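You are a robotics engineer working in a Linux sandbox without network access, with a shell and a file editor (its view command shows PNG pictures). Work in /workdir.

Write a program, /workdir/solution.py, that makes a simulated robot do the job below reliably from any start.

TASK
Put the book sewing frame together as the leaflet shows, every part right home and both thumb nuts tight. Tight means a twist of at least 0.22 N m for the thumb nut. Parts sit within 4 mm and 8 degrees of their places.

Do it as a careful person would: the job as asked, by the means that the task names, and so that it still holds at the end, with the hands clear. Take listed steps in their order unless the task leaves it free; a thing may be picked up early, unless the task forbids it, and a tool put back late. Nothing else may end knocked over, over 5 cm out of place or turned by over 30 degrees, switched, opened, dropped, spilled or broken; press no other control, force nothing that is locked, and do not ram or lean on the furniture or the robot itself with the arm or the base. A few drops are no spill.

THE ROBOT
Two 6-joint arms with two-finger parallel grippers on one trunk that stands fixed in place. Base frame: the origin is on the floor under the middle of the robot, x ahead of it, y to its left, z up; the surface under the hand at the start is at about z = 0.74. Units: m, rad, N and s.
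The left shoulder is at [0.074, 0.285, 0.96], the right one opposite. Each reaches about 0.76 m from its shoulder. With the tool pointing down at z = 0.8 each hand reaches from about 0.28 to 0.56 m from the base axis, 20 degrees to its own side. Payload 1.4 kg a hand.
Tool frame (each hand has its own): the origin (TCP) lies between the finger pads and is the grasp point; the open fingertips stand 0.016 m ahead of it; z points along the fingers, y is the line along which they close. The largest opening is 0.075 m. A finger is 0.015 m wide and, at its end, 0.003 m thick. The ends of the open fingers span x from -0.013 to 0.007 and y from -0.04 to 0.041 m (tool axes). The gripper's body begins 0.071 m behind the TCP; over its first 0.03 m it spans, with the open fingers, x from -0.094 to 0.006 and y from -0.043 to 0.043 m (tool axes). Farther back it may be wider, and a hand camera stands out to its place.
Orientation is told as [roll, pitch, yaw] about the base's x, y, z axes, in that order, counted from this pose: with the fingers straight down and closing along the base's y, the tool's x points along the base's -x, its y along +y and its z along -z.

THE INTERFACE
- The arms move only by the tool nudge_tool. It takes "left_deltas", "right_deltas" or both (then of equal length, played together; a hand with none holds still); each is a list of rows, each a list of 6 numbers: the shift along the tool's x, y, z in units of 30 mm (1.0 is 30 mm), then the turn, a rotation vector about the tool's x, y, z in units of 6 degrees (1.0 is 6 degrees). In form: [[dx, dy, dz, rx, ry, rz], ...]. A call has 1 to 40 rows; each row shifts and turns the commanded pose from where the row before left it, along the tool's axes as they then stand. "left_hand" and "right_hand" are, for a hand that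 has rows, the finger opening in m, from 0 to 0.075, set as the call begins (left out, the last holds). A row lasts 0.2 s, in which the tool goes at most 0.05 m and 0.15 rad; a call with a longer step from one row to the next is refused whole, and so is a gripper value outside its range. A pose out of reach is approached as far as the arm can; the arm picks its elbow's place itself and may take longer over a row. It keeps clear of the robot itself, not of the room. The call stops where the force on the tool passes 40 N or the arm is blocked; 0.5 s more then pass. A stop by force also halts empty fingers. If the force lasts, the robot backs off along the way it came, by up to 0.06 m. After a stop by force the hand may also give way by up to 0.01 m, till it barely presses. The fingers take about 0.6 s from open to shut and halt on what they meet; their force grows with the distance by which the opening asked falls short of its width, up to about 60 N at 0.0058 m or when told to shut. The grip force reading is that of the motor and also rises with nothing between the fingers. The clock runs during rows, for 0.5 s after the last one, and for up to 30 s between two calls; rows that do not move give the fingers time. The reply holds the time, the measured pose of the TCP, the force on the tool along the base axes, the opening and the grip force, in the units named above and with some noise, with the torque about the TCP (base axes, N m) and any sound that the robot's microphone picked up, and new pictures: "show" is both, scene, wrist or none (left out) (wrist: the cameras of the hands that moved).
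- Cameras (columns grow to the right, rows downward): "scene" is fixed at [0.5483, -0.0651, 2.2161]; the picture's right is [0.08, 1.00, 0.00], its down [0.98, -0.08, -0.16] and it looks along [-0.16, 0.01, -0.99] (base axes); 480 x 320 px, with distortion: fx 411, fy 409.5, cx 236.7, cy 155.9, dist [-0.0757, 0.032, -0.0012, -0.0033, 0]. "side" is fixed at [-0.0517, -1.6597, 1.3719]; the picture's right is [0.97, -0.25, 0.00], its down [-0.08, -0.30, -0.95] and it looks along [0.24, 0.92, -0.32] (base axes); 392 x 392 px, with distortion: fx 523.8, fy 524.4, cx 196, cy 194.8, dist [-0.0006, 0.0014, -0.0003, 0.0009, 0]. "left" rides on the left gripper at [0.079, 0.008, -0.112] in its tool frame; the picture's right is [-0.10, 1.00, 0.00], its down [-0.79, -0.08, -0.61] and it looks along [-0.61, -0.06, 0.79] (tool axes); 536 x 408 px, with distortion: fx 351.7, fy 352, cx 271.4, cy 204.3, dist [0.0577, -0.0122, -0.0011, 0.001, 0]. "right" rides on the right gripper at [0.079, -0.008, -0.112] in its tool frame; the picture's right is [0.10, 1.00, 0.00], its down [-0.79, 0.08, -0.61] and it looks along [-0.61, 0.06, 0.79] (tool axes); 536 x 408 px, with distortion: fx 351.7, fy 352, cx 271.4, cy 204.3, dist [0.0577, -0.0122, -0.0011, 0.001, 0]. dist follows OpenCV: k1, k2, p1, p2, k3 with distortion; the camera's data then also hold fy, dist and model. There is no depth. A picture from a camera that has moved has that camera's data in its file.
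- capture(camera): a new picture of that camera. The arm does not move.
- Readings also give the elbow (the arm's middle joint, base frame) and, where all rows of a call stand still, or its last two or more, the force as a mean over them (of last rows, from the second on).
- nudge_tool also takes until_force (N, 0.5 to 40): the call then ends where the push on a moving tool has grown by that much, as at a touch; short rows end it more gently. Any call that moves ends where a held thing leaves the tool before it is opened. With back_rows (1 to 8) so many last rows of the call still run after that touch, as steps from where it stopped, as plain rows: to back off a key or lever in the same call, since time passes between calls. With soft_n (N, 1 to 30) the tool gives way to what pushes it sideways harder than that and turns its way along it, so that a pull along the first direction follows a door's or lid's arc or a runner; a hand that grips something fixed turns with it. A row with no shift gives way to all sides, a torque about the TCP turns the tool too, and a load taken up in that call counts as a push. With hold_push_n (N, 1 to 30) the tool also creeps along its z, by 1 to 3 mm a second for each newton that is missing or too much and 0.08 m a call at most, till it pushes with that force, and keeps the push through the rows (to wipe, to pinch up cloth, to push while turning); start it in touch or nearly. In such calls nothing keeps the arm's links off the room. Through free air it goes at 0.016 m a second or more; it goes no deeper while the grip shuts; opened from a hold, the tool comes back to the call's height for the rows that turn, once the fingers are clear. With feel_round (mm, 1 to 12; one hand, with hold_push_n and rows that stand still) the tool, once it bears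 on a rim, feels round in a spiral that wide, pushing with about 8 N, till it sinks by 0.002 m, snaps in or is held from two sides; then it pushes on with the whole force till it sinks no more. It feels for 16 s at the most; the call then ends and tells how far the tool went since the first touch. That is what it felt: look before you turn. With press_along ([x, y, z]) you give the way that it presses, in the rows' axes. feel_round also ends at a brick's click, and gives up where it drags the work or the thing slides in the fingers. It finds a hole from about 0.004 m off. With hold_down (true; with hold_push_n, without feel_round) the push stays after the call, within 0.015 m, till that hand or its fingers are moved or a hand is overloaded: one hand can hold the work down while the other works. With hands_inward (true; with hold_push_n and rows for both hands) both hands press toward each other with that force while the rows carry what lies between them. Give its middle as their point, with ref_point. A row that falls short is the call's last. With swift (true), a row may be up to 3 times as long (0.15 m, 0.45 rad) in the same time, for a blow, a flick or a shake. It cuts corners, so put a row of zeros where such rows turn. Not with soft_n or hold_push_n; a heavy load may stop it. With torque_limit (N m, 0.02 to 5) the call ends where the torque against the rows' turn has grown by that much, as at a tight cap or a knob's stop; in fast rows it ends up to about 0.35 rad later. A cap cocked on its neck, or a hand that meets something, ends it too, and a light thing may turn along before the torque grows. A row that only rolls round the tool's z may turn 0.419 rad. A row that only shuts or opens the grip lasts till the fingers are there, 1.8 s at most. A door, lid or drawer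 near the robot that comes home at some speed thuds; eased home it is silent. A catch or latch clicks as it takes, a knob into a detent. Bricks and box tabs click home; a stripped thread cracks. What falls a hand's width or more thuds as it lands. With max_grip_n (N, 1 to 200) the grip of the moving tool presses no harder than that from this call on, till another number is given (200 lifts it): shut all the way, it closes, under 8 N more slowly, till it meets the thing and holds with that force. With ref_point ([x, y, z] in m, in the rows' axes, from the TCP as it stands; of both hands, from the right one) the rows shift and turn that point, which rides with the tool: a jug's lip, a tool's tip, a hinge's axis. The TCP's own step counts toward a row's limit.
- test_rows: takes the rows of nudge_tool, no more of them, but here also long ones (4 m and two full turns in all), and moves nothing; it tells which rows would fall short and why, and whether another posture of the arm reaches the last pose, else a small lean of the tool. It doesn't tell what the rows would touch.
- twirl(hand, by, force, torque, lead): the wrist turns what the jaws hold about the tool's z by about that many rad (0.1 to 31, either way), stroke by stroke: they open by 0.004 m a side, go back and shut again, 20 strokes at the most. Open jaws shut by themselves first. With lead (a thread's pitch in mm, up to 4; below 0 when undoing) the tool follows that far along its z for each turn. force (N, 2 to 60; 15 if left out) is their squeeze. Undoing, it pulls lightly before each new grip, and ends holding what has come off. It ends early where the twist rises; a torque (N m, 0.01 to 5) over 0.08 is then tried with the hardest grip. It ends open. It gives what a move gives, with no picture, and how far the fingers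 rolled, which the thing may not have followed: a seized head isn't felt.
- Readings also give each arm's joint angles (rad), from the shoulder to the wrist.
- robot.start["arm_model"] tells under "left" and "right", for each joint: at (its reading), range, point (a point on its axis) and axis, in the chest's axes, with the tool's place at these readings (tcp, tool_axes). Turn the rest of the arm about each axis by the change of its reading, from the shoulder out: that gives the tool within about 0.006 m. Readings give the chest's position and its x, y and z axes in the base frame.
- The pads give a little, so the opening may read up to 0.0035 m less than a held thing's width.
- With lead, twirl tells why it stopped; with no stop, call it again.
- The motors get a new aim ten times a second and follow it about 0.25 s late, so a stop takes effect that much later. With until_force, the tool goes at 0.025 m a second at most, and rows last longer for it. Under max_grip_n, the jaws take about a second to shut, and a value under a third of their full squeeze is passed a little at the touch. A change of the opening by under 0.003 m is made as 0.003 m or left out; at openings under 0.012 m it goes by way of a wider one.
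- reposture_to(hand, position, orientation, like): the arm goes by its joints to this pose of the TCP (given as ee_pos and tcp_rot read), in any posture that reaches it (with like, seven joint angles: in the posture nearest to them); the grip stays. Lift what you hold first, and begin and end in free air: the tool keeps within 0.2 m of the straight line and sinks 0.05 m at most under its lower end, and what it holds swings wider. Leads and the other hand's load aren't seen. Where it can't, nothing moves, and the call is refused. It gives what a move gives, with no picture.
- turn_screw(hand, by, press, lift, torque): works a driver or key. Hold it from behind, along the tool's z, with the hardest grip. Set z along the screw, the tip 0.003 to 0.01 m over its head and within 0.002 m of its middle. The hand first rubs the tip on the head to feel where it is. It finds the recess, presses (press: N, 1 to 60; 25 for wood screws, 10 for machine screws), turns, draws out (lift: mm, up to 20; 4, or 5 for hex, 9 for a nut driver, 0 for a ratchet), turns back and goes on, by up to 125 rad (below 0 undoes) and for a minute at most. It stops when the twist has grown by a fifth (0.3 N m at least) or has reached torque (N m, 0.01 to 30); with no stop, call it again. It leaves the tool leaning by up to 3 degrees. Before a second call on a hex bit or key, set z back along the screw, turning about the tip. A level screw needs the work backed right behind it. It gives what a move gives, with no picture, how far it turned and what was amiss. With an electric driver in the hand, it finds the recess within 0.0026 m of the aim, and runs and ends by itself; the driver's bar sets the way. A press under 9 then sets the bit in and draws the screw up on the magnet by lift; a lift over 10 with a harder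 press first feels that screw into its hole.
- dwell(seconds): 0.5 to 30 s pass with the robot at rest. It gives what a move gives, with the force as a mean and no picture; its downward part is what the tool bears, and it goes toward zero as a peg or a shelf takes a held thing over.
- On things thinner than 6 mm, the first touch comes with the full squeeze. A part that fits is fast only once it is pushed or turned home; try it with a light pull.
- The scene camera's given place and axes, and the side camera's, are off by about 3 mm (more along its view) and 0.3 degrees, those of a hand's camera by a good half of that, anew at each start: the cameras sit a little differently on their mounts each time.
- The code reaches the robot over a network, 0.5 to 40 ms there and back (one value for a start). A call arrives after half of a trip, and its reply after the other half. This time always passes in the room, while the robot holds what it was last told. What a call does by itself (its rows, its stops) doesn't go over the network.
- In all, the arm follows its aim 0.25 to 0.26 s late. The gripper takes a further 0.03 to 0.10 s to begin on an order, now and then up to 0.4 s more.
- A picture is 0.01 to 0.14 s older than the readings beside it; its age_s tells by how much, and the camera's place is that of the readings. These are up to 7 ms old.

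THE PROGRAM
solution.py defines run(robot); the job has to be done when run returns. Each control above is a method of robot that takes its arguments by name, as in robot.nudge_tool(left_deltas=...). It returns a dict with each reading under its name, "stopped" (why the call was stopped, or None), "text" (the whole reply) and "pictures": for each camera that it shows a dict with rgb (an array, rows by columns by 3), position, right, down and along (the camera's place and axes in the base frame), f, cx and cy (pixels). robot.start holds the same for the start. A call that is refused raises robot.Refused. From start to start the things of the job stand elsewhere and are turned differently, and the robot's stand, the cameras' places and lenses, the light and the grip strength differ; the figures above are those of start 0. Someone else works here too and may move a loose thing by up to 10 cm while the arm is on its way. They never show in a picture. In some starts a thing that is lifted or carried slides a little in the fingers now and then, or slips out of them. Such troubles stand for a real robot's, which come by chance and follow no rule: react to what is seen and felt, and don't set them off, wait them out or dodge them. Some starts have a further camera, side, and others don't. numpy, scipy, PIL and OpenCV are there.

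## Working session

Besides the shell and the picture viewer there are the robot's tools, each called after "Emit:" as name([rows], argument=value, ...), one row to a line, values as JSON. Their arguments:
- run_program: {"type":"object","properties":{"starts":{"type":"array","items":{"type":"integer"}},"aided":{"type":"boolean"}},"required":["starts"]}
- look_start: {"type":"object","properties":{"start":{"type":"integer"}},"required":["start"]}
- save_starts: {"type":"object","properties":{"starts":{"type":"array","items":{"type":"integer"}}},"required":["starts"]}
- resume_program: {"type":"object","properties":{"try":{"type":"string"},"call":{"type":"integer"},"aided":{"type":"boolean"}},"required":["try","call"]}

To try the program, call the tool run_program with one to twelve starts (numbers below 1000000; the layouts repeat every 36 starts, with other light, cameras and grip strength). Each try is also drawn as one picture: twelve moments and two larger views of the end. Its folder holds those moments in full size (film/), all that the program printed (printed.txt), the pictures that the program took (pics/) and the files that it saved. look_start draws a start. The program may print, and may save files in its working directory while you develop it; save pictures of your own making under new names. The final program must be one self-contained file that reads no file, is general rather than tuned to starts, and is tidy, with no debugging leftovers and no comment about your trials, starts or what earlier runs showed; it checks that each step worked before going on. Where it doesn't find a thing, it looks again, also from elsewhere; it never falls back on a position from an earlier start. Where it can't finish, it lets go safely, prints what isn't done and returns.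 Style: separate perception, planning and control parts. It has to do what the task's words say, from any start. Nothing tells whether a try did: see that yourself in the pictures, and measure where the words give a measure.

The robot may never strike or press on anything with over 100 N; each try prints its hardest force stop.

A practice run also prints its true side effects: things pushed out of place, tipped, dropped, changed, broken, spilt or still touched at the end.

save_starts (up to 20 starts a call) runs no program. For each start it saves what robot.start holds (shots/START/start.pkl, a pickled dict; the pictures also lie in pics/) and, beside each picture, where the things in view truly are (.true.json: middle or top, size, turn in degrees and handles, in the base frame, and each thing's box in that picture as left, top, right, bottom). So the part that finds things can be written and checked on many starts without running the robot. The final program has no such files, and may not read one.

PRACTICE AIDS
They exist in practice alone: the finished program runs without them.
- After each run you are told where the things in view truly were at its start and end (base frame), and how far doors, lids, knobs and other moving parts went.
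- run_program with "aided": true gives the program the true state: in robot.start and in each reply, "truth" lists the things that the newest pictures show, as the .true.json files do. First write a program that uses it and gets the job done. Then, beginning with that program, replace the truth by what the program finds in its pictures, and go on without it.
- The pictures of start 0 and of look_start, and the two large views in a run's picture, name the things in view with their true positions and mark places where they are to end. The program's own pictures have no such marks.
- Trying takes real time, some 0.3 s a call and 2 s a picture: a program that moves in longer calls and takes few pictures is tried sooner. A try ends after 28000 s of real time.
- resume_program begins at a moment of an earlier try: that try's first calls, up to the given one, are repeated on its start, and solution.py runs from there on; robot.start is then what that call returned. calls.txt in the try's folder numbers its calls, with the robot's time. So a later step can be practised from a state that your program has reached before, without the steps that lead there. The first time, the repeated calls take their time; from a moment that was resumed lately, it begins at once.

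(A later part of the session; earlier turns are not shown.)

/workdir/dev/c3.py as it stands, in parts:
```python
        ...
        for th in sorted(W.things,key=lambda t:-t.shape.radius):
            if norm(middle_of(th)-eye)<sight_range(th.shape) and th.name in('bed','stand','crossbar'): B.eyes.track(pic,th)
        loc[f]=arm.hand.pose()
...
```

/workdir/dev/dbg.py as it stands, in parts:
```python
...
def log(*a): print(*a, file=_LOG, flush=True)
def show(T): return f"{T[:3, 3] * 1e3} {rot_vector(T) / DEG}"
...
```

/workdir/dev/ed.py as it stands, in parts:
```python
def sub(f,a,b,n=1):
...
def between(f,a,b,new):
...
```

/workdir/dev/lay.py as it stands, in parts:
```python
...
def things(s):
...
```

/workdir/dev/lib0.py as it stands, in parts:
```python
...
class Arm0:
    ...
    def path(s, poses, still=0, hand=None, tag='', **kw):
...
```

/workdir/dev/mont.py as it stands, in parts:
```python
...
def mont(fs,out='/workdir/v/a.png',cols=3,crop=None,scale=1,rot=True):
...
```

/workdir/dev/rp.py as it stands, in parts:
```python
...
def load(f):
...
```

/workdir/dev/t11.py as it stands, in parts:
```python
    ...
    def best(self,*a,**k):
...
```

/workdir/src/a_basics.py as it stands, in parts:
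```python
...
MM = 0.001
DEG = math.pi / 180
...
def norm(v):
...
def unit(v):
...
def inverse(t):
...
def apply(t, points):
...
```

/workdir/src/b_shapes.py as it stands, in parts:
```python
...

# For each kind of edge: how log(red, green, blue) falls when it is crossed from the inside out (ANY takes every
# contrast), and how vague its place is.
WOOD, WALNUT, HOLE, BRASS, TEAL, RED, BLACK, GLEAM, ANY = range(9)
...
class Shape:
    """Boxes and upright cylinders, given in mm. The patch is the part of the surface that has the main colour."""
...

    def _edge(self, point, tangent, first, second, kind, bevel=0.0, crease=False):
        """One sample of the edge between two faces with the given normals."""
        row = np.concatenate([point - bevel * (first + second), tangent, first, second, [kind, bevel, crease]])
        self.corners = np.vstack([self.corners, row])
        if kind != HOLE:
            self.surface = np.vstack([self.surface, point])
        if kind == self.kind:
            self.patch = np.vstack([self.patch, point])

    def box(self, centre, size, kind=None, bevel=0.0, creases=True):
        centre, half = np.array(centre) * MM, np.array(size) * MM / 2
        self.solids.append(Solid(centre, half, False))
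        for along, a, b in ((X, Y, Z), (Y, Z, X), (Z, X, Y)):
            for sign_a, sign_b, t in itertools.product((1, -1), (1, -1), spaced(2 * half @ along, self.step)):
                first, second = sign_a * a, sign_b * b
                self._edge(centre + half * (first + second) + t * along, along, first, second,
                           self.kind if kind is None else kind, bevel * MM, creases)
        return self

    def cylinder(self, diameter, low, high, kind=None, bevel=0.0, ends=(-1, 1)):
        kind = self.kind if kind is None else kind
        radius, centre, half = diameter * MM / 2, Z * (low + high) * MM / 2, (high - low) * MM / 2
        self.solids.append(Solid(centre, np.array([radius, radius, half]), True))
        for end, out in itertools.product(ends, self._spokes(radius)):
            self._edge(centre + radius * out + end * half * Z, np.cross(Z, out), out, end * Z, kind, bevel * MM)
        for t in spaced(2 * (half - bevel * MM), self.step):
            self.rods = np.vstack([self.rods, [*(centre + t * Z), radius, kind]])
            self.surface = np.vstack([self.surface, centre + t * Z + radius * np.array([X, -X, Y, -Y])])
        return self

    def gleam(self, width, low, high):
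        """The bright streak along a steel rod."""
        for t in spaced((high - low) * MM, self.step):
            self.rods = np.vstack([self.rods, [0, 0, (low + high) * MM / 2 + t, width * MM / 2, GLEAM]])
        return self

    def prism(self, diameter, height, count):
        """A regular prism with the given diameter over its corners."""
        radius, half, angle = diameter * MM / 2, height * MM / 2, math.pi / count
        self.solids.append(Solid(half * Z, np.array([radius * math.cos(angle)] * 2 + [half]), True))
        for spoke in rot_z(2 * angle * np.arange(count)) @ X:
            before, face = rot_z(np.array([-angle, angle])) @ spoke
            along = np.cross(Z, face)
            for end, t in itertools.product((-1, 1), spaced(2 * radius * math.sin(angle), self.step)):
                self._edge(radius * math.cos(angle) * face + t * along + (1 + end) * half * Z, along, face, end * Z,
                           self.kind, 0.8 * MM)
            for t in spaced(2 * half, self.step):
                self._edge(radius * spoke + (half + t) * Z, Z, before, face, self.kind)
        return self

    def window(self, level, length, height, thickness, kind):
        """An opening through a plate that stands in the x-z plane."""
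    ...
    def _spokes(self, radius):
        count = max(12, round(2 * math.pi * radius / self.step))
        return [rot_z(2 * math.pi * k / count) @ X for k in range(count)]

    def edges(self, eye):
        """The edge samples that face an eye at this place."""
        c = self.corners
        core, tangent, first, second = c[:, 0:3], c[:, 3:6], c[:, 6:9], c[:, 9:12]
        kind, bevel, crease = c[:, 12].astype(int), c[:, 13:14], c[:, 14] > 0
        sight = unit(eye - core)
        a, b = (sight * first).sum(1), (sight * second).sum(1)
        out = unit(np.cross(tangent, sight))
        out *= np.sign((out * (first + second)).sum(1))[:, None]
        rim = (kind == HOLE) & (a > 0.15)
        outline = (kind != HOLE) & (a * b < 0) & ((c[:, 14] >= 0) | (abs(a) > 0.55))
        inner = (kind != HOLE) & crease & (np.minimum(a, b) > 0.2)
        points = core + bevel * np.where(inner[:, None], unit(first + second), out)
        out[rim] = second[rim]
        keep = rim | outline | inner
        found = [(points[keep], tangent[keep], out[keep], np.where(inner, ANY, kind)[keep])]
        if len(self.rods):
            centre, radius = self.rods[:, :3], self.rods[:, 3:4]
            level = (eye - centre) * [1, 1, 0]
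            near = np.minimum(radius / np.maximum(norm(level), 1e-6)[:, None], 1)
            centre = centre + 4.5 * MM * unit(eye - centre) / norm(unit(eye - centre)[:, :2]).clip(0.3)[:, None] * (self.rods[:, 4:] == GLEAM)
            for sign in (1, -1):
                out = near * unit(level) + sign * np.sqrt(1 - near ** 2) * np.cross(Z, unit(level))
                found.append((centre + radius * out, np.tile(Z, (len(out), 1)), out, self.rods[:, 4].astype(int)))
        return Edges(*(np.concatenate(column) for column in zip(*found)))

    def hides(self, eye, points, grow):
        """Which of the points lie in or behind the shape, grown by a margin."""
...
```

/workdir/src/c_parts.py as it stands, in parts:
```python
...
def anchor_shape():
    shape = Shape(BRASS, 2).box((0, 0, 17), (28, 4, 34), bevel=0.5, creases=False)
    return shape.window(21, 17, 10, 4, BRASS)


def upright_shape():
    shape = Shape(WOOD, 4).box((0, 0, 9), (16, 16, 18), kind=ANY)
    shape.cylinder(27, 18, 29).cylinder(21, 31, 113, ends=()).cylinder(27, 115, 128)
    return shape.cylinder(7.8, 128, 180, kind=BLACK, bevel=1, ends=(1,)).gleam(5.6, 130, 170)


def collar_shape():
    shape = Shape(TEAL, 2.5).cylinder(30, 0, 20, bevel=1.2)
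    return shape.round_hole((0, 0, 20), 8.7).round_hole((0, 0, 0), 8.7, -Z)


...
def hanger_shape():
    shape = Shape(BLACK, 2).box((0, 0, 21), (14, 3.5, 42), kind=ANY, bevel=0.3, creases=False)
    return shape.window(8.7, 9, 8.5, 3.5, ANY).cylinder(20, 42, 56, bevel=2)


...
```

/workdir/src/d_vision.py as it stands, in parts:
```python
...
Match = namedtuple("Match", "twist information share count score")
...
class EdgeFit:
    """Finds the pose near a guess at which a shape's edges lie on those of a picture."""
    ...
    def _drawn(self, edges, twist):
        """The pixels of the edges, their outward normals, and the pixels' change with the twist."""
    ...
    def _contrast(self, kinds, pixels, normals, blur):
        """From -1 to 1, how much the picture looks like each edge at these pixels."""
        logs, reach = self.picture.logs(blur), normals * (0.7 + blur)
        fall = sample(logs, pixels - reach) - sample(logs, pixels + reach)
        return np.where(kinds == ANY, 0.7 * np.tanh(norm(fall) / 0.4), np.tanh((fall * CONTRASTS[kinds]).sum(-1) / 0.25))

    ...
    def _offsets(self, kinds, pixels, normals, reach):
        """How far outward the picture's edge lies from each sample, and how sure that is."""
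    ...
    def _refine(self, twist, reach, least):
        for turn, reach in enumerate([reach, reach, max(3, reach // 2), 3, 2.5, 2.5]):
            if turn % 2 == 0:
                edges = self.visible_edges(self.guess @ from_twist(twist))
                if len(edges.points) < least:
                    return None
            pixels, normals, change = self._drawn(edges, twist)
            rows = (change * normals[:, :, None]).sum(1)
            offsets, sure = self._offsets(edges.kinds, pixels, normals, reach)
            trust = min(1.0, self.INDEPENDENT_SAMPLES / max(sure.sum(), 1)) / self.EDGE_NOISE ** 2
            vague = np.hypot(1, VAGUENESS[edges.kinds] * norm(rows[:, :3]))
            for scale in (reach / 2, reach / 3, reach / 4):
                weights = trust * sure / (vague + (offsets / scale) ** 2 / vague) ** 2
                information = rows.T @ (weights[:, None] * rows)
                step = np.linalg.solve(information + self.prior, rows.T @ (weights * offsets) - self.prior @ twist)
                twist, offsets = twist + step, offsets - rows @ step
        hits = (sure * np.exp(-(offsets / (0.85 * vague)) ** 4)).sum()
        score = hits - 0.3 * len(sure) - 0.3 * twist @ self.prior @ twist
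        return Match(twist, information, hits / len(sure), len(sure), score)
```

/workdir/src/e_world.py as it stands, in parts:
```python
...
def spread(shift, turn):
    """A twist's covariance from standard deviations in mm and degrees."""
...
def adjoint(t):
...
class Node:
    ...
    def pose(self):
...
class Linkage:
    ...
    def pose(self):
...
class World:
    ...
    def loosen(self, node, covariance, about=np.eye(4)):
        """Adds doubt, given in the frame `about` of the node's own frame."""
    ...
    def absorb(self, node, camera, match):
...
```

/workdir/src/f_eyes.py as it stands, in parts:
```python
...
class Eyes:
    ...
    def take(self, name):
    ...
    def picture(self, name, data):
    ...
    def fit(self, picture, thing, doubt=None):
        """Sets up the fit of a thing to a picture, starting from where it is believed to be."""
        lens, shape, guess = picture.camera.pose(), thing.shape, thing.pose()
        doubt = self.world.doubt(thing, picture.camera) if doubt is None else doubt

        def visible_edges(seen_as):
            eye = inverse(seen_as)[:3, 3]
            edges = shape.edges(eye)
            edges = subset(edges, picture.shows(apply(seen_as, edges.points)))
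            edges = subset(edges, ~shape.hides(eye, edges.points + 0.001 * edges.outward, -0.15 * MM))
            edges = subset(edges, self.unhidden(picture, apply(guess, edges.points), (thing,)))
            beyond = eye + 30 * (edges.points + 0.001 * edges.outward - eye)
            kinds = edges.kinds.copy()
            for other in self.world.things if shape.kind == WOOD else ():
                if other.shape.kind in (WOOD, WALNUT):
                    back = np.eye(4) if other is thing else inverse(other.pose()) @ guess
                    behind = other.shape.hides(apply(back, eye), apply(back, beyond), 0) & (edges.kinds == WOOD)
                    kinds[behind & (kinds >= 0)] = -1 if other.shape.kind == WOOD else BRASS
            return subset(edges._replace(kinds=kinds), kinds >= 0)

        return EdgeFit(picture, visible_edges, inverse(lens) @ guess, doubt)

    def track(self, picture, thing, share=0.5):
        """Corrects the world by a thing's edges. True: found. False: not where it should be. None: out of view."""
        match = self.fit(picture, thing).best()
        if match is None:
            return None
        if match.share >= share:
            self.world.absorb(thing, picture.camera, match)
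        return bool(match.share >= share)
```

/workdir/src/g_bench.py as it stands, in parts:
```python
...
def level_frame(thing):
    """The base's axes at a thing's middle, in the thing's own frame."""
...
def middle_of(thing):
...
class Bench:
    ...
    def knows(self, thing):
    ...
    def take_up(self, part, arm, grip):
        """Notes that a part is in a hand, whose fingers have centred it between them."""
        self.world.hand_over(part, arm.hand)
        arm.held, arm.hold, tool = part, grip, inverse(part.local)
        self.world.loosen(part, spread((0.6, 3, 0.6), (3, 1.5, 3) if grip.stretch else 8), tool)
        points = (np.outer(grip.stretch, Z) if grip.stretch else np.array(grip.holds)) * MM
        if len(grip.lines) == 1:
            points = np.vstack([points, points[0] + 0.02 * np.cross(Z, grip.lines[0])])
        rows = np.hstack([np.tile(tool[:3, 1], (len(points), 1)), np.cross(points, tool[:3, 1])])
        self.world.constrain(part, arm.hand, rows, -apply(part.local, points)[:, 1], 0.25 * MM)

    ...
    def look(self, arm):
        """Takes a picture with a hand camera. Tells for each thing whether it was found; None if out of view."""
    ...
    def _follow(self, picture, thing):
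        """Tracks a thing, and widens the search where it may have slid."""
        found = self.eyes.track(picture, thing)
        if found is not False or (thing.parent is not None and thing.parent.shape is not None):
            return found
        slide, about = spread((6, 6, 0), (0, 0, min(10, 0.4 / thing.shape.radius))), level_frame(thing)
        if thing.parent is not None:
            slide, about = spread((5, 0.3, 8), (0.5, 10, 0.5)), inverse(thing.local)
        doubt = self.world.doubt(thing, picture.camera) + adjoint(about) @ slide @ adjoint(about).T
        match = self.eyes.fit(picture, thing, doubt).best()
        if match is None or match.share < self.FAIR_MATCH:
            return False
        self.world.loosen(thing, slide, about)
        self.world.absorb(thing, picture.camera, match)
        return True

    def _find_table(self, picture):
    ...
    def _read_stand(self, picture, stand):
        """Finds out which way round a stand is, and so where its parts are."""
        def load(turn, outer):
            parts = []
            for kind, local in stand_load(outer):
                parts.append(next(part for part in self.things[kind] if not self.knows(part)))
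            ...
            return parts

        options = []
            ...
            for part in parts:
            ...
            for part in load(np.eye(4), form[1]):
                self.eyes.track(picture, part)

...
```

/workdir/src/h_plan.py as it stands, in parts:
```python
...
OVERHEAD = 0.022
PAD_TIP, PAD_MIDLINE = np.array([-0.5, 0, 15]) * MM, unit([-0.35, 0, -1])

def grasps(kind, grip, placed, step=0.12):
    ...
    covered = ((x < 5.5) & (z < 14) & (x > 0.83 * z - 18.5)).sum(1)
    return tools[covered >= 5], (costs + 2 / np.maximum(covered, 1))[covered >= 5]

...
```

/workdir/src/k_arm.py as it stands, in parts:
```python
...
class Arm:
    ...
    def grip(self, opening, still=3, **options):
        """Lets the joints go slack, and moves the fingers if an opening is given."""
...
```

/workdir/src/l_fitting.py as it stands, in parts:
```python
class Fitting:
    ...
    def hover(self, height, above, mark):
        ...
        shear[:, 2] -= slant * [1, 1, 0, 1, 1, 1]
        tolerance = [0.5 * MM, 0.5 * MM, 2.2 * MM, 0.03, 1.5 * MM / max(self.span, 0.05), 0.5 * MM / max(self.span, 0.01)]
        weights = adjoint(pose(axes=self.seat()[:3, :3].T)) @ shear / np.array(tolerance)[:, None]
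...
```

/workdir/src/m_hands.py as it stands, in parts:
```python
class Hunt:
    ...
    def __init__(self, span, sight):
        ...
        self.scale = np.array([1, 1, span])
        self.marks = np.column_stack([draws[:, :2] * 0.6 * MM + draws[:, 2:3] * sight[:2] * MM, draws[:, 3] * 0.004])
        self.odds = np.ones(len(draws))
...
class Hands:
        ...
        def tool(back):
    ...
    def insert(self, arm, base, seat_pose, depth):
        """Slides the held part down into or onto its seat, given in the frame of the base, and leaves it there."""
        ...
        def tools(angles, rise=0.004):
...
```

```bash
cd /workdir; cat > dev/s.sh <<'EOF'
#!/bin/bash
# short summary of run logs
for d in /workdir/runs/$1; do echo "## $(basename $d)"; awk '/^= step/{if(l)print l" m"m; l=$3" "$4" "$5" "$6" "$7; m=0; next} /^   miss/{m++} /!!|^= (F|C|D|e)/{if(l)print l" m"m; l=""; print substr($0,1,190)}' $d/log.txt | sed 's/ real//' | awk '/^[0-9]/{printf "%s; ",$0; n=1; next} {if(n)print ""; n=0; print}'; done
EOF
chmod +x dev/s.sh; dev/s.sh '028*'; grep -A42 "^= step 8" runs/028_start3/log.txt | grep -v "anchor\|stand\|collar\|nut \|hanger\|crossbar" | cut -c1-150
```

```text
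## 028_start3
1 survey c0 t0 m0; 2 lay_out c41 t99 m0; 2 move_aside nut@132 c41 t99 m0; 2 move_aside hanger@81 c41 t99 m0; 2 move_aside hanger@27 c41 t99 m0; 2 move_aside nut@-132 c61 t140 m0; 2 move_aside hanger@-27 c61 t140 m0; 2 move_aside hanger@-81 c61 t140 m0; 3 fit anchor@-27 c84 t181 m0; 4 draw_bed_near c111 t212 m0; 5 fit anchor@27 c111 t212 m3; 6 fit anchor@81 c153 t256 m1; 7 fit anchor@-81 c184 t297 m0; 8 fit upright@-132 c213 t337 m15; 
  !! SETBACK c329 p70 the upright does not go in ['fit', 'insert', 'find_way_in']
  !! SETBACK c369 p74 the upright sticks on its way home ['fit', 'insert', 'slide_home']
= FAILED the upright sticks on its way home
= end c394 t526 583 cpu 39
## 028_start6
1 survey c0 t0 m0; 2 lay_out c31 t89 m0; 2 move_aside hanger@81 c31 t89 m0; 2 move_aside nut@132 c50 t118 m0; 
  !! SETBACK c54 p18 the nut is not where it was ['move_aside', 'pick', 'reach_for']
2 move_aside hanger@27 c81 t162 m0; 2 move_aside nut@-132 c102 t192 m0; 2 move_aside hanger@-27 c102 t192 m0; 2 move_aside hanger@-81 c124 t229 m0; 2 move_aside crossbar@0 c124 t229 m0; 3 fit anchor@-27 c144 t262 m1; 4 draw_bed_near c179 t301 m0; 5 fit anchor@27 c210 t331 m0; 
  !! SETBACK c215 p52 the anchor lies otherwise than it seemed ['fit', 'pick', 'reach_for']
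6 fit anchor@81 c250 t381 m0; 7 fit anchor@-81 c275 t409 m0; 8 fit upright@-132 c303 t446 m0; 
  !! SETBACK c309 p79 the upright is not where it was ['fit', 'pick', 'reach_for']
  !! SETBACK c344 p86 the upright sticks on its way home ['fit', 'insert', 'slide_home']
= FAILED the upright does not go in
= end c449 t599 665 cpu 55
= step 8 fit upright@-132 c213 t337 real 344
  > pick c213 p58 upright[467 548 840] left w0.027 cost 0.2 endtilt 0.48
    p59 upright True 0.57/113 [0.9 2.3 0.6] [-0.1  0.3  0.1] err [1.7 2.6 0. ] tilt 0/0 yaw -102/-102.0
    p60 upright True 0.54/118 [-0.  -0.1  0.2] [-0.2 -0.1 -0.1] err [1.8 2.6 0. ] tilt 0/0 yaw -102/-102.0
    p61 upright True 0.67/103 [ 0.7 -0.6  0.4] [-0.3 -0.4 -3.2] err [2.4 2.9 0.8] tilt 2/1 yaw -105/-102.0
  > insert c225 p61 left bed[480 171 753] [-132  -40    8]
    p62 bed True 1.00/28 [-1.1 -0.3 -0.5] [-0.   0.2 -0.1] err [2.8 2.6 0. ] tilt 0/0 yaw -85/-85.0
    p62 upright True 0.55/90 [ 0.2 -0.9  0. ] [-0.4 -0.1 -1.1] err [ 4.   2.6 -0. ] tilt 1/1 yaw -86/-81.0
    p63 bed True 0.97/30 [-0.7  0.1 -0. ] [0.  0.1 0. ] err [2.8 2.6 0. ] tilt 0/0 yaw -85/-85.0
    p63 upright True 0.55/84 [ 0.1 -0.4 -0. ] [-0.3 -0.1 -0.7] err [ 3.5  2.5 -0.5] tilt 1/1 yaw -86/-80.0
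    landing [0.3 0.3 2.6] h 4.2
   miss [0.3 0.3 2.6]
    landing [-0.3 -0.4  1.6] h 4.5
   miss [-0.3 -0.4  1.6]
    p64 bed True 1.00/28 [-1.3 -0.2 -0.4] [-0.1  0.2  0.1] err [2.8 2.6 0. ] tilt 0/0 yaw -85/-85.0
    p64 upright True 0.65/87 [-0.4  0.2 -0.1] [-0.   0.2  0.5] err [ 4.1  3.6 -0.1] tilt 1/3 yaw -83/-77.0
    landing [0.7 0.6 1.9] h 4.2
   miss [0.7 0.6 1.9]
    landing [-1.  -0.4  0.7] h 4.3
   miss [-1.  -0.4  0.7]
    p65 bed True 1.00/29 [-0.1 -0.3 -0.3] [-0.  0. -0.] err [2.8 2.6 0. ] tilt 0/0 yaw -85/-85.0
    p65 upright True 0.64/89 [-0.  0. -0.] [-0.1 -0.  -0.8] err [ 3.9  3.4 -0.9] tilt 1/2 yaw -85/-78.0
    landing [ 0.3 -1.1  0.7] h 4.0
   miss [ 0.3 -1.1  0.7]
    landing [-0.3  0.5  0.2] h 3.2
   miss [-0.3  0.5  0.2]
    p66 bed True 0.99/28 [-0.9 -0.4 -0.5] [-0.   0.2 -0. ] err [2.8 2.6 0. ] tilt 0/0 yaw -85/-85.0
    p66 upright True 0.65/87 [ 0.3 -0.5  0. ] [-0.3 -0.2  0.8] err [ 4.2  3.7 -0.3] tilt 0/2 yaw -84/-78.0
    landing [1.6 0.6 2.2] h 3.7
   miss [1.6 0.6 2.2]
    landing [0.3 1.5 1.5] h 3.3
   miss [0.3 1.5 1.5]
```

```bash
cd /workdir && python - <<'EOF'
import sys; sys.path.insert(0,'dev')
from mont import mont
import glob
g=lambda r,n:glob.glob(f'runs/{r}/d{n:03d}_*.jpg')[0]
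mont([g('028_start3',n) for n in (59,61,63)]+[g('028_start6',n) for n in (79,84,86)],cols=3,crop=(300,0,780,560),rot=False)
EOF
grep -A200 "SETBACK c329" runs/028_start3/log.txt | grep  "upright\|miss\|land" | cut -c1-150; grep -A200 "^= step 8" runs/028_start6/log.txt | grep  "upright\|miss\|land" | cut -c1-150 | head -20
```

```text
  !! SETBACK c329 p70 the upright does not go in ['fit', 'insert', 'find_way_in']
    p71 upright True 0.54/58 [ 0.5 -0.8  0.1] [-0.5 -0.4 -1.6] err [ 3.4  0.1 -2.1] tilt 2/3 yaw -176/-169.0
    p72 upright False 0.48>0.54/58 [ 2.  -2.3 -2. ] [-1.7 -1.3  1.5] err [ 3.4  0.5 -1.7] tilt 1/4 yaw -175/-167.0
    landing [ 0.1 -0.  -3.2] h 6.6
   miss [ 0.1 -0.  -3.2]
    landing [ 0.1 -0.3 -3. ] h 4.3
   miss [ 0.1 -0.3 -3. ]
    p73 upright True 0.49>0.59/57 [-5.6  6.9 -6.2] [ 1.5  1.4 -3. ] err [ 7.8 -3.2 -8.4] tilt 2/5 yaw 179/-170.0
    landing [-0.6  0.5  1.5] h 3.4
    p74 upright False 0.45>0.45/57 [ 0.2  0.4 -0. ] [ 0.2  0.1 -0.6] err [ 8.  -3.5 -9.3] tilt 2/3 yaw -173/-163.0
  !! SETBACK c369 p74 the upright sticks on its way home ['fit', 'insert', 'slide_home']
    p75 upright False 0.49>0.53/92 [ 17.2 -17.3   4.9] [-7.4 -6.6 -0.2] err [10.3 10.6 -9.9] tilt 1/3 yaw -85/-75.0
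    p76 upright False 0.49>0.54/93 [ 8.2 -6.2  6.4] [-3.2 -3.3 -0.5] err [10.3 10.3 -9.4] tilt 0/3 yaw -85/-74.0
    landing [0.2 0.4 1. ] h 3.9
    p77 upright True 0.50/87 [1.2 2.1 0.3] [ 0.2 -0.4 -0.6] err [11.4 10.8 -9.6] tilt 1/3 yaw -85/-73.0
= FAILED the upright sticks on its way home
= step 8 fit upright@-132 c303 t446 real 484
  > pick c303 p77 upright[537 396 840] left w0.027 cost 0.2 endtilt 0.48
    p78 upright True 0.53/119 [ 0.   0.2 -0. ] [-0.2  0.2  0.4] err [ 0.2 -1.4  0.1] tilt 0/0 yaw -92/-92.0
    p79 upright False 0.48/123 [-0.   0.3 -0.2] [-0.1 -0.   0. ] err [ 0.2 -1.5  0.1] tilt 0/0 yaw -92/-92.0
  !! SETBACK c309 p79 the upright is not where it was ['fit', 'pick', 'reach_for']
    p80 upright True 0.50/124 [-0.  -0.   0.4] [-0.1  0.1  0.1] err [ 0.2 -1.5  0.2] tilt 0/0 yaw -92/-92.0
  > pick c313 p80 upright[537 395 840] left w0.027 cost 0.3 endtilt 0.60
    p81 upright True 0.64/111 [-0.  -0.2  0.2] [-0.1  0.  -0.1] err [ 0.2 -1.5  0.2] tilt 0/0 yaw -92/-92.0
    p82 upright True 0.53/113 [ 0.3  0.2 -0.2] [-0.  0.  0.] err [ 0.3 -1.5  0.2] tilt 0/0 yaw -92/-92.0
    p83 upright True 0.49>0.58/91 [ -8.9 -13.   -5.3] [-8.2  5.4 -6. ] err [ 0.1 -1.8 -7. ] tilt 10/0 yaw -98/-92.0
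    p84 upright True 0.53/84 [-2.8 -3.8  0.1] [-2.7  1.6 -0.4] err [ 1.9 -2.6 -7.3] tilt 4/9 yaw -87/-81.0
    p85 upright True 0.53/81 [-0.7 -0.6 -0. ] [-0.4  0.2 -0.4] err [ 2.2 -3.  -6.6] tilt 1/13 yaw -86/-79.0
    landing [ 0.1 -0.3  0.9] h 4.2
    p86 upright True 0.56/77 [-0.2  0.7  0.2] [ 0.2  0.  -0.1] err [ 1.7 -3.4 -6.4] tilt 2/12 yaw -85/-78.0
  !! SETBACK c344 p86 the upright sticks on its way home ['fit', 'insert', 'slide_home']
    p87 upright True 0.30>0.56/87 [ -4.6 -12.5   3.6] [-4.8  1.5 -0.1] err [ 2.3 -2.4 -3.5] tilt 6/4 yaw -86/-80.0
    p88 upright True 0.54/84 [0.  0.1 0. ] [ 0. -0.  0.] err [ 2.5 -2.4 -2.8] tilt 0/10 yaw -86/-81.0
    landing [-1.5  0.3 -0.2] h 2.6
    p89 upright True 0.56/81 [ 0.1 -0.   0.2] [-0.1 -0.  -0. ] err [ 1.9 -3.4 -2.5] tilt 1/8 yaw -86/-81.0
   miss [-1.5  0.3 -0.2]
```

View /workdir/v/a.png

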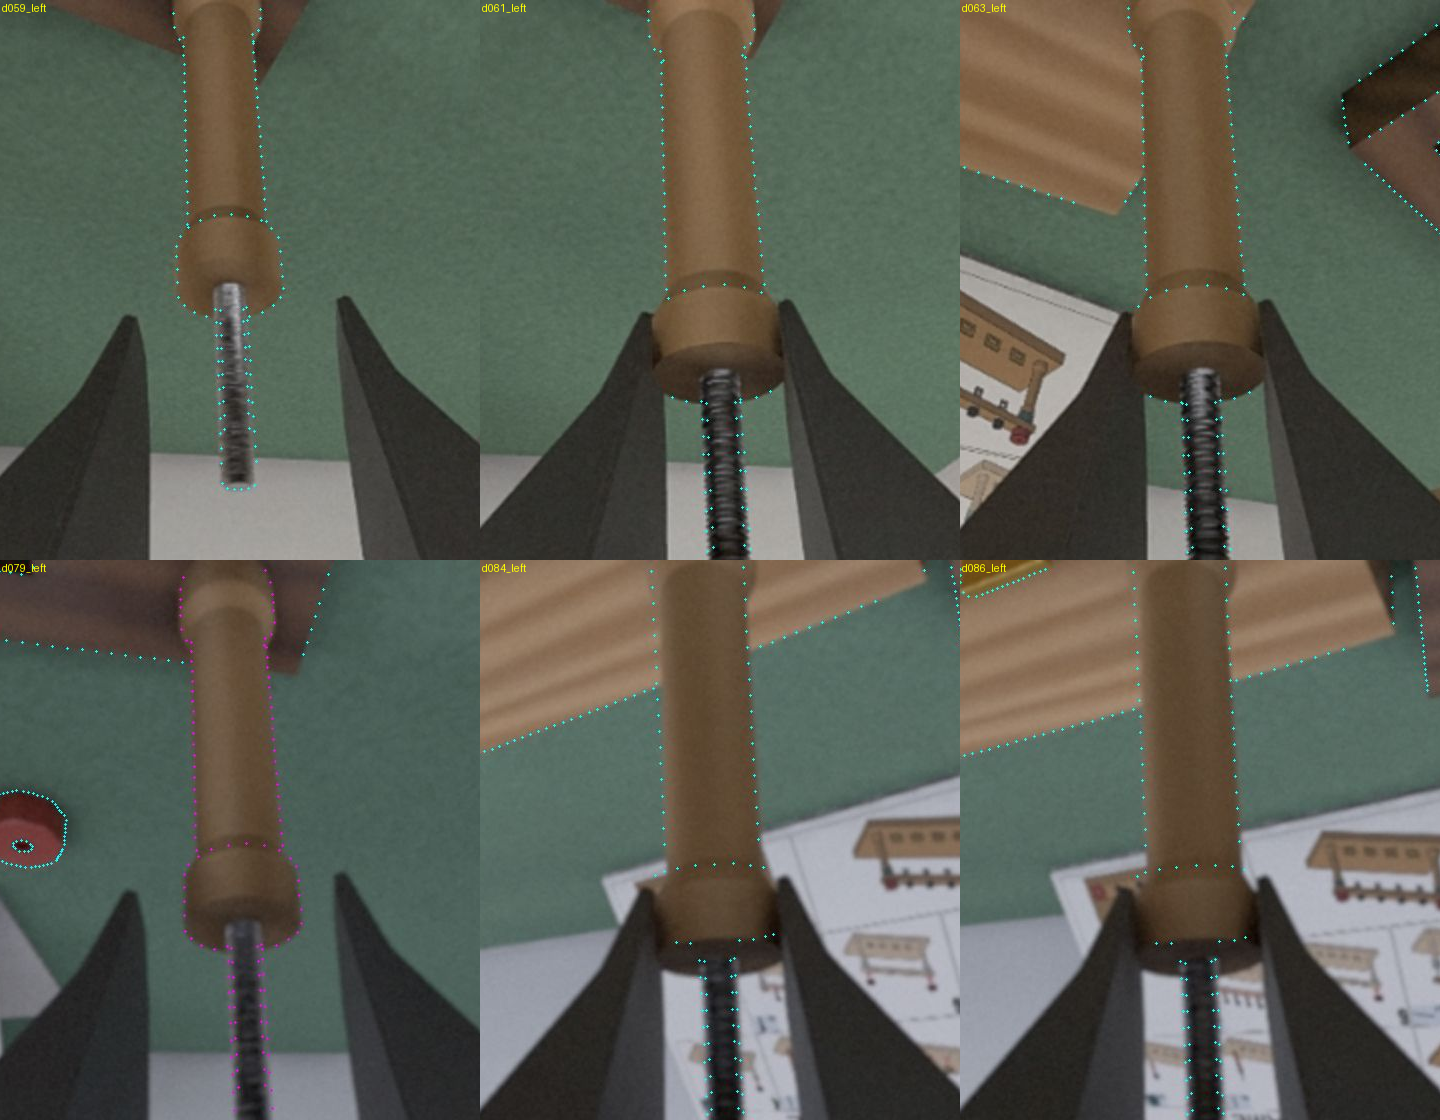

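```bash
cd /workdir && cat > dev/c5.py <<'EOF'
# per-edge-group hit rates and offsets: c5.py pattern kind [held|free]
exec(open('/workdir/dev/rp.py').read())
NAMES = dict(bed='frame bed', stand='parts stand', crossbar='crossbar', upright='upright', collar='height collar', nut='thumb nut', anchor='tape anchor', hanger='tape hanger')
kinds=sys.argv[2].split(','); G={}; SH={}
for f in sorted(glob.glob(f'/workdir/runs/{sys.argv[1]}/l*.pkl')):
    bench,arm,data,truth=load(f); bench._discover=lambda *a:[]
    eye=bench.eyes.cameras[arm.side].pose()[:3,3]
    c=[t for k in kinds for t in bench.things[k] if bench.knows(t) and norm(middle_of(t)-eye)<.17+t.shape.radius]
    if not c: continue
    seen=bench.look(arm); pic=bench.eyes.take(arm.side)
    for t in c:
        tr=min((x for x in truth if x['name']==NAMES[t.name] and 'centre' in x),key=lambda x:norm(middle_of(t)-x['centre']),default=None)
        if seen.get(t) is None or tr is None or abs(middle_of(t)[2]-tr['centre'][2])>.0025 or abs(math.acos(min(1,abs(t.pose()[2,2])))/DEG-tr['tilt'])>1.6: continue
        fit=bench.eyes.fit(pic,t); E=fit.visible_edges(fit.guess)
        if len(E.points)<14: continue
        px,nm,ch=fit._drawn(E,np.zeros(6)); off,sure=fit._offsets(E.kinds,px,nm,3); sc=pic.focal[0]/apply(fit.guess,E.points)[:,2]*MM
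        m=fit.best(); SH.setdefault((t.name,t is arm.held),[]).append(m.share if m else 0)
        for p,tg,k,o,s_,q in zip(E.points/MM,E.tangents,E.kinds,off,sure,sc):
            key=(t.name,int(k),'side',round(np.hypot(*p[:2])) if k!=GLEAM else 0,int(p[2]//32)) if abs(tg[2])>.9 else (t.name,int(k),'rim',int(round(p[2]/3)*3),int(np.hypot(*p[:2])//6))
            G.setdefault(key,[]).append((o/q,s_))
for k in sorted(G):
    a=np.array(G[k]); g=a[a[:,1]>.5]
    if len(a)>25: print(*k,'n',len(a),f"sure {a[:,1].mean():.2f} off",np.round(np.percentile(g[:,0],[20,50,80]),2).tolist() if len(g) else '')
for k,v in SH.items(): print(k,len(v),np.round(np.percentile(v,[0,10,50,100]),2).tolist())
EOF
python dev/c5.py '028*' upright,hanger,anchor,nut,collar
```

```text
anchor 3 rim 0 0 n 126 sure 1.00 off [-0.06, 0.01, 0.13]
anchor 3 rim 0 1 n 168 sure 1.00 off [-0.05, -0.0, 0.09]
anchor 3 rim 27 0 n 434 sure 0.99 off [0.06, 0.34, 0.51]
anchor 3 rim 33 0 n 530 sure 0.98 off [-0.18, 0.04, 0.17]
anchor 3 rim 33 1 n 662 sure 0.98 off [-0.15, 0.03, 0.17]
anchor 3 rim 33 2 n 136 sure 0.98 off [-0.18, 0.06, 0.2]
anchor 3 side 9 0 n 168 sure 0.98 off [-0.67, -0.43, -0.24]
anchor 3 side 14 0 n 1599 sure 0.96 off [-0.1, 0.04, 0.27]
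collar 2 rim 21 0 n 180 sure 1.00 off [-0.07, -0.01, 0.06]
collar 4 rim 0 2 n 275 sure 0.98 off [-0.07, 0.03, 0.16]
collar 4 rim 18 2 n 96 sure 1.00 off [-0.07, 0.02, 0.13]
collar 4 rim 21 2 n 207 sure 1.00 off [-0.03, 0.05, 0.11]
collar 4 side 15 0 n 211 sure 0.97 off [-0.28, -0.02, 0.13]
hanger 6 rim 42 1 n 198 sure 0.93 off [-0.2, -0.06, 0.07]
hanger 6 rim 45 1 n 63 sure 1.00 off [-0.84, -0.48, -0.06]
hanger 6 rim 54 1 n 276 sure 1.00 off [-0.3, -0.13, 0.02]
hanger 6 rim 57 1 n 65 sure 1.00 off [-0.16, -0.02, 0.13]
hanger 6 side 10 1 n 195 sure 1.00 off [-0.67, -0.27, 0.0]
hanger 8 rim 0 0 n 132 sure 0.79 off [-1.27, -0.63, -0.13]
hanger 8 rim 0 1 n 43 sure 0.61 off [-0.81, -0.04, 0.16]
hanger 8 side 7 0 n 629 sure 0.94 off [-0.15, 0.01, 0.14]
hanger 8 side 7 1 n 82 sure 0.95 off [-0.2, -0.0, 0.16]
nut 2 rim 18 0 n 72 sure 0.84 off [0.05, 0.09, 0.17]
nut 5 rim 0 2 n 106 sure 0.87 off [-0.01, 0.12, 0.28]
nut 5 rim 18 2 n 126 sure 0.79 off [0.03, 0.11, 0.23]
nut 5 side 19 0 n 56 sure 0.75 off [-0.37, -0.21, 0.21]
upright 0 rim 30 2 n 83 sure 0.94 off [0.16, 0.75, 1.32]
upright 0 rim 114 2 n 73 sure 0.63 off [-0.44, -0.2, 0.67]
upright 0 rim 129 2 n 115 sure 0.85 off [-0.05, 0.01, 0.13]
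upright 0 side 10 1 n 284 sure 1.00 off [-0.15, -0.04, 0.06]
upright 0 side 10 2 n 287 sure 0.97 off [-0.16, -0.06, 0.04]
upright 0 side 10 3 n 75 sure 0.92 off [-0.19, -0.07, 0.04]
upright 0 side 11 1 n 171 sure 1.00 off [-0.13, -0.04, 0.06]
upright 0 side 11 2 n 214 sure 0.97 off [-0.14, 0.0, 0.09]
upright 0 side 11 3 n 64 sure 0.90 off [-0.19, -0.01, 0.08]
upright 0 side 14 3 n 31 sure 0.96 off [-0.17, -0.08, 0.09]
upright 3 rim 18 2 n 131 sure 0.52 off [-0.26, -0.02, 0.16]
upright 3 rim 30 2 n 79 sure 0.46 off [-0.69, 0.05, 0.81]
upright 3 side 10 1 n 38 sure 0.44 off [-0.76, -0.03, 0.18]
upright 3 side 13 0 n 53 sure 0.54 off [-0.3, -0.02, 0.09]
upright 3 side 14 0 n 108 sure 0.56 off [-0.25, -0.03, 0.15]
upright 6 rim 180 0 n 94 sure 0.56 off [-0.57, -0.01, 0.32]
upright 6 side 4 4 n 261 sure 0.93 off [-0.74, -0.29, -0.08]
upright 6 side 4 5 n 128 sure 1.00 off [-0.61, -0.36, -0.14]
upright 7 side 0 4 n 236 sure 0.40 off [-1.13, -1.02, -0.46]
upright 7 side 0 5 n 90 sure 0.24 off [-1.12, -1.02, -0.39]
('hanger', False) 19 [0.56, 0.59, 0.76, 0.98]
('anchor', False) 56 [0.52, 0.72, 0.81, 0.95]
('hanger', True) 6 [0.86, 0.87, 0.92, 0.98]
('upright', False) 36 [0.48, 0.54, 0.75, 0.92]
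('collar', False) 16 [0.84, 0.89, 0.94, 0.99]
('anchor', True) 34 [0.55, 0.64, 0.86, 0.96]
('upright', True) 10 [0.44, 0.48, 0.58, 0.65]
('nut', False) 4 [0.0, 0.25, 0.84, 0.91]
('nut', True) 2 [0.99, 0.99, 0.99, 0.99]
```

```bash
cd /workdir && cat > /tmp/e.py <<'EOF'
from ed import *
between('src/b_shapes.py','# For each kind of edge','Solid = ','''# For each kind of edge: how log(red, green, blue) falls when it is crossed from the inside out, and how vague its place
# is. The last three take any contrast, and a FAINT edge may well not show at all.
WOOD, WALNUT, HOLE, BRASS, TEAL, RED, BLACK, ANY, THREAD, FAINT = range(10)
CONTRASTS = np.array([[1, -1, 0], [1, -1, 0], [0.33, 0.33, 0.33], [0.5, 0.5, -1], [-1, 0, 1], [1, -1, 0], [0, -1, 0]]
                     + [[0, 0, 0]] * 3, np.float32)
VAGUENESS = np.array([0.3, 0.3, 0.2, 0.3, 0.25, 0.25, 0.35, 0.35, 0.7, 0.4]) * MM

''')
between('src/b_shapes.py','    def gleam(','    def prism(','')
sub('src/b_shapes.py','''            centre = centre + 4.5 * MM * unit(eye - centre) / norm(unit(eye - centre)[:, :2]).clip(0.3)[:, None] * (self.rods[:, 4:] == GLEAM)
''','')
sub('src/b_shapes.py','''np.cross(Z, out), out, end * Z, kind, bevel * MM)''','''np.cross(Z, out), out, end * Z,
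                       ANY if kind == THREAD else kind, bevel * MM, 0 if bevel else FAINT)''')
sub('src/b_shapes.py','''kind, bevel=0.0, crease=False):
        """One sample of the edge between two faces with the given normals."""''','''kind, bevel=0.0, crease=0):
        """One sample of the edge between two faces with the given normals. crease is its kind where both of them show."""''')
sub('src/b_shapes.py','kind=None, bevel=0.0, creases=True):','kind=None, bevel=0.0):')
sub('src/b_shapes.py','bevel * MM, creases)','bevel * MM, 0 if bevel else ANY)')
sub('src/b_shapes.py','c[:, 13:14], c[:, 14] > 0','c[:, 13:14], c[:, 14].astype(int)')
sub('src/b_shapes.py','((c[:, 14] >= 0) |','((crease >= 0) |')
sub('src/b_shapes.py','inner = (kind != HOLE) & crease &','inner = (crease > 0) &')
sub('src/b_shapes.py','np.where(inner, ANY, kind)','np.where(inner, crease, kind)')
sub('src/b_shapes.py','count = max(12, round(2 * math.pi * radius / self.step))','count = max(16, round(2 * math.pi * radius / min(self.step, 3 * MM)))')
sub('src/c_parts.py',', creases=False','',2)
sub('src/c_parts.py','shape.window(21, 17, 10, 4, BRASS)','shape.window(20.9, 17.7, 9.6, 4, BRASS)')
between('src/c_parts.py','    shape = Shape(WOOD, 4).box((0, 0, 9)','def collar_shape','''    shape = Shape(WOOD, 5).box((0, 0, 9), (16, 16, 18), bevel=0.3)
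    shape.cylinder(27, 18, 29.5).cylinder(21, 31, 113, ends=()).cylinder(27, 115, 128)
    return shape.cylinder(7.4, 128, 180, kind=THREAD, bevel=0.7, ends=(1,))


''')
sub('src/c_parts.py','box((0, 0, 21), (14, 3.5, 42), kind=ANY, bevel=0.3)','box((0, 0, 21.15), (14, 3.5, 41.7), kind=ANY, bevel=0.4)')
sub('src/c_parts.py','.cylinder(20, 42, 56, bevel=2)','.cylinder(19.7, 42, 56, bevel=2)')
sub('src/d_vision.py','''        return np.where(kinds == ANY, 0.7 * np.tanh(norm(fall) / 0.4), np.tanh((fall * CONTRASTS[kinds]).sum(-1) / 0.25))''','''        plain = 0.7 * np.tanh((norm(fall) - 0.08 * (kinds == FAINT)) / 0.4)
        return np.where(kinds >= ANY, plain, np.tanh((fall * CONTRASTS[kinds]).sum(-1) / 0.25))''')
between('src/d_vision.py','        hits = (sure * np.exp(',None,'''        due = np.where(edges.kinds == FAINT, 0.3, 1)
        hits = sure * np.exp(-(offsets / (0.85 * vague)) ** 4)
        score = hits.sum() - 0.3 * due.sum() - 0.3 * twist @ self.prior @ twist
        return Match(twist, information, hits @ due / due.sum(), len(sure), score)


''')
between('src/f_eyes.py','                    behind = other.shape.hides(','\n        return EdgeFit(picture, visible_edges, inverse(lens)','''                    kinds[other.shape.hides(apply(back, eye), apply(back, beyond), 0) & (kinds == WOOD)] = FAINT
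            return edges._replace(kinds=kinds)
''')
sub('src/g_bench.py','''        found = self.eyes.track(picture, thing)
        if found is not False or (thing.parent is not None and thing.parent.shape is not None):
            return found
        slide, about = spread((6, 6, 0), (0, 0, min(10, 0.4 / thing.shape.radius))), level_frame(thing)
        if thing.parent is not None:
            slide, about = spread((5, 0.3, 8), (0.5, 10, 0.5)), inverse(thing.local)
        doubt = self.world.doubt(thing, picture.camera) + adjoint(about) @ slide @ adjoint(about).T
        match = self.eyes.fit(picture, thing, doubt).best()
        if match is None or match.share < self.FAIR_MATCH:
            return False
        self.world.loosen(thing, slide, about)
        self.world.absorb(thing, picture.camera, match)
        return True
''','''        match = self.eyes.fit(picture, thing).best()
        if match is None:
            return None
        if match.share < 0.75 and (thing.parent is None or thing.parent.shape is None):
            slide, about = spread((6, 6, 0), (0, 0, min(10, 0.4 / thing.shape.radius))), level_frame(thing)
            if thing.parent is not None:
                slide, about = spread((5, 0.3, 8), (0.5, 10, 0.5)), inverse(thing.local)
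            doubt = self.world.doubt(thing, picture.camera) + adjoint(about) @ slide @ adjoint(about).T
            wider = self.eyes.fit(picture, thing, doubt).best()
            if wider and wider.share > max(self.FAIR_MATCH, match.share + 0.1) and wider.score > match.score + 8:
                self.world.loosen(thing, slide, about)
                match = wider
        if match.share > 0.5:
            self.world.absorb(thing, picture.camera, match)
        return bool(match.share > 0.5)
''')
sub('src/g_bench.py','''"""Tracks a thing, and widens the search where it may have slid."""''','''"""Corrects the world by a thing's edges, and widens the search where it may have slid. Tells whether it was found."""''')
sub('src/g_bench.py','self.eyes.track(picture, part)','self._follow(picture, part)')
between('src/f_eyes.py','\n    def track(',None,'\n\n')
sub('src/g_bench.py','''        self.world.loosen(part, spread((0.6, 3, 0.6), (3, 1.5, 3) if grip.stretch else 8), tool)
''','''        self.world.loosen(part, spread((0.6, 3, 0.6), 0 if grip.stretch else 8), tool)
        self.world.loosen(part, spread(0, (2.5, 2.5, 3 if len(grip.lines) == 1 else 0.6)), pose(tool[:3, 3]))
''')
sub('src/h_plan.py','''    return tools[covered >= 5], (costs + 2 / np.maximum(covered, 1))[covered >= 5]''','''    sole_out_of_view = np.maximum((inverse(tools)[:, :3, 3] - LENS) @ [1, 0, 0.25], 0) * (up[2] > -0.5)
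    return tools[covered >= 5], (costs + 2 / np.maximum(covered, 1) + 60 * sole_out_of_view)[covered >= 5]''')
sub('src/h_plan.py','PAD_TIP, PAD_MIDLINE','LENS = np.array([79, 0, -112]) * MM\nPAD_TIP, PAD_MIDLINE')
sub('src/l_fitting.py','0.5 * MM / max(self.span, 0.01)]','0.5 * MM / max(self.span, 0.02) if self.span else 0.1]')
sub('src/m_hands.py','draws[:, 3] * 0.004])','draws[:, 3] * (0.004 + 0.2 * MM / max(span, 0.008))])')
EOF
PYTHONPATH=dev python /tmp/e.py; sed -i 's/B.eyes.track(/B._follow(/' dev/c3.py; python dev/c5.py '028*' upright,hanger,anchor | grep "^(\|upright\|anchor 3 \(side 9\|rim 27\)\|hanger 8"; grep -B7 -A6 "SETBACK c54" runs/028_start6/log.txt | cut -c1-150;  grep -B12 "SETBACK c215" runs/028_start6/log.txt | cut -c1-150
```

```text
= step 2 move_aside nut@132 c50 t118 real 103
  > pick c50 p17 nut[419 -92 749] right w0.036 cost 0.8 endtilt 0.12
    p18 bed True 0.73/61 [-0.3 -0.6  0.8] [ 0.1 -0.   0.1] err [ 1.  -2.4  0. ] tilt 0/0 yaw -90/-90.0
    p18 crossbar True 0.98/109 [-4.1 -0.6  1.7] [-0.1  0.2  0.2] err [ 1.  -0.1  0. ] tilt 0/0 yaw -84/97.0
    p18 stand True 0.79/40 [-0.7  0.4 -0.4] [ 0.1  0.  -0. ] 
    p18 hanger True 0.98/45 [-3.  -0.1  0.3] [ 0.   1.7 -0.6] err [-0.9 -0.2  0.2] tilt 79/80 yaw 46/50.0
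    p18 nut False 0.00>0.00/74 [-0. -0. -0.] [ 0. -0. -0.] err [-69.8 -17.6   0. ] tilt 0/0 yaw -27/-84.0
  !! SETBACK c54 p18 the nut is not where it was ['move_aside', 'pick', 'reach_for']
  > view c54 p18 [419 -92 759]
    p19 bed True 0.87/92 [-0.3 -1.5 -0.8] [-0.1 -0.   0.1] err [ 0.7 -2.5  0. ] tilt 0/0 yaw -90/-90.0
    p19 crossbar True 0.97/53 [-0.2  0.5 -0.2] [-0. -0. -0.] err [0.7 0.1 0. ] tilt 0/0 yaw -84/97.0
    p19 stand True 1.00/75 [ 0.2  0.5 -0.1] [ 0. -0.  0.] 
    p19 anchor True 0.83/42 [-0.1  0.7  0.1] [ 0.  -0.1 -1.2] err [-1.7 -1.8 -0. ] tilt 1/0 yaw -70/-70.0
    p19 nut False 0.00>0.00/74 [-0.7 -6.4 -0. ] [0. 0. 0.] err [-69.9 -17.5   0. ] tilt 0/0 yaw -27/-84.0
    p50 anchor True 0.77/50 [-0.2  0.4 -0.2] [-0.1  0.1  0.2] err [-2.2 -1.7 -0.3] tilt 5/0 yaw -89/-90.0
    p51 bed True 0.61/217 [-0.5 16.3 -1.2] [ 0.5 -0.3  4.8] err [ 3.7 -4.2  0. ] tilt 0/0 yaw -86/-85.0
    p51 stand True 0.79/53 [-1.6  0.8  1.1] [-0.2  0.1 -0.3] 
    p51 anchor True 0.70/48 [-5.4 -0.4  0.6] [-0.2 -0.3 -0.6] err [ 3.2 -3.8 -0.3] tilt 5/1 yaw -84/-85.0
= step 5 fit anchor@27 c210 t331 real 340
  > pick c210 p51 anchor[ 388 -189  773] right w0.028 cost 0.3 endtilt 0.47
    p52 bed True 0.81/132 [-3.4 -3.9  1.8] [ 0.2  0.1 -0. ] err [ 1.5 -3.6  0. ] tilt 0/0 yaw -86/-85.0
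    p52 stand True 0.95/150 [6.  1.7 0.1] [ 0.  -0.1  9.3] 
    p52 upright True 0.85/57 [ 0.2 -0.1  0.1] [ 0.1  0.1 -0. ] err [-3.3 -4.3 -0. ] tilt 0/0 yaw -71/-70.0
    p52 anchor True 0.89/48 [ 0.3 -0.3  0.5] [-0.2 -0.  -0. ] err [-3.6 -2.6  0. ] tilt 1/0 yaw -72/-70.0
    p52 anchor True 0.81/48 [0.2 0.3 0.1] [-0.1 -0.  -0. ] err [-1.8 -3.  -0.2] tilt 1/0 yaw -71/-70.0
    p52 collar True 0.91/40 [-0.  -0.1 -0. ] [-0. -0. -0.] err [-4.8 -3.   0.2] tilt 0/0 yaw -71/-70.0
  !! SETBACK c215 p52 the anchor lies otherwise than it seemed ['fit', 'pick', 'reach_for']Traceback (most recent call last):
  File "/workdir/dev/c5.py", line 19, in <module>
    key=(t.name,int(k),'side',round(np.hypot(*p[:2])) if k!=GLEAM else 0,int(p[2]//32)) if abs(tg[2])>.9 else (t.name,int(k),'rim',int(round(p[2]/3)*3),int(np.hypot(*p[:2])//6))
                                                            ^^^^^
NameError: name 'GLEAM' is not defined
```

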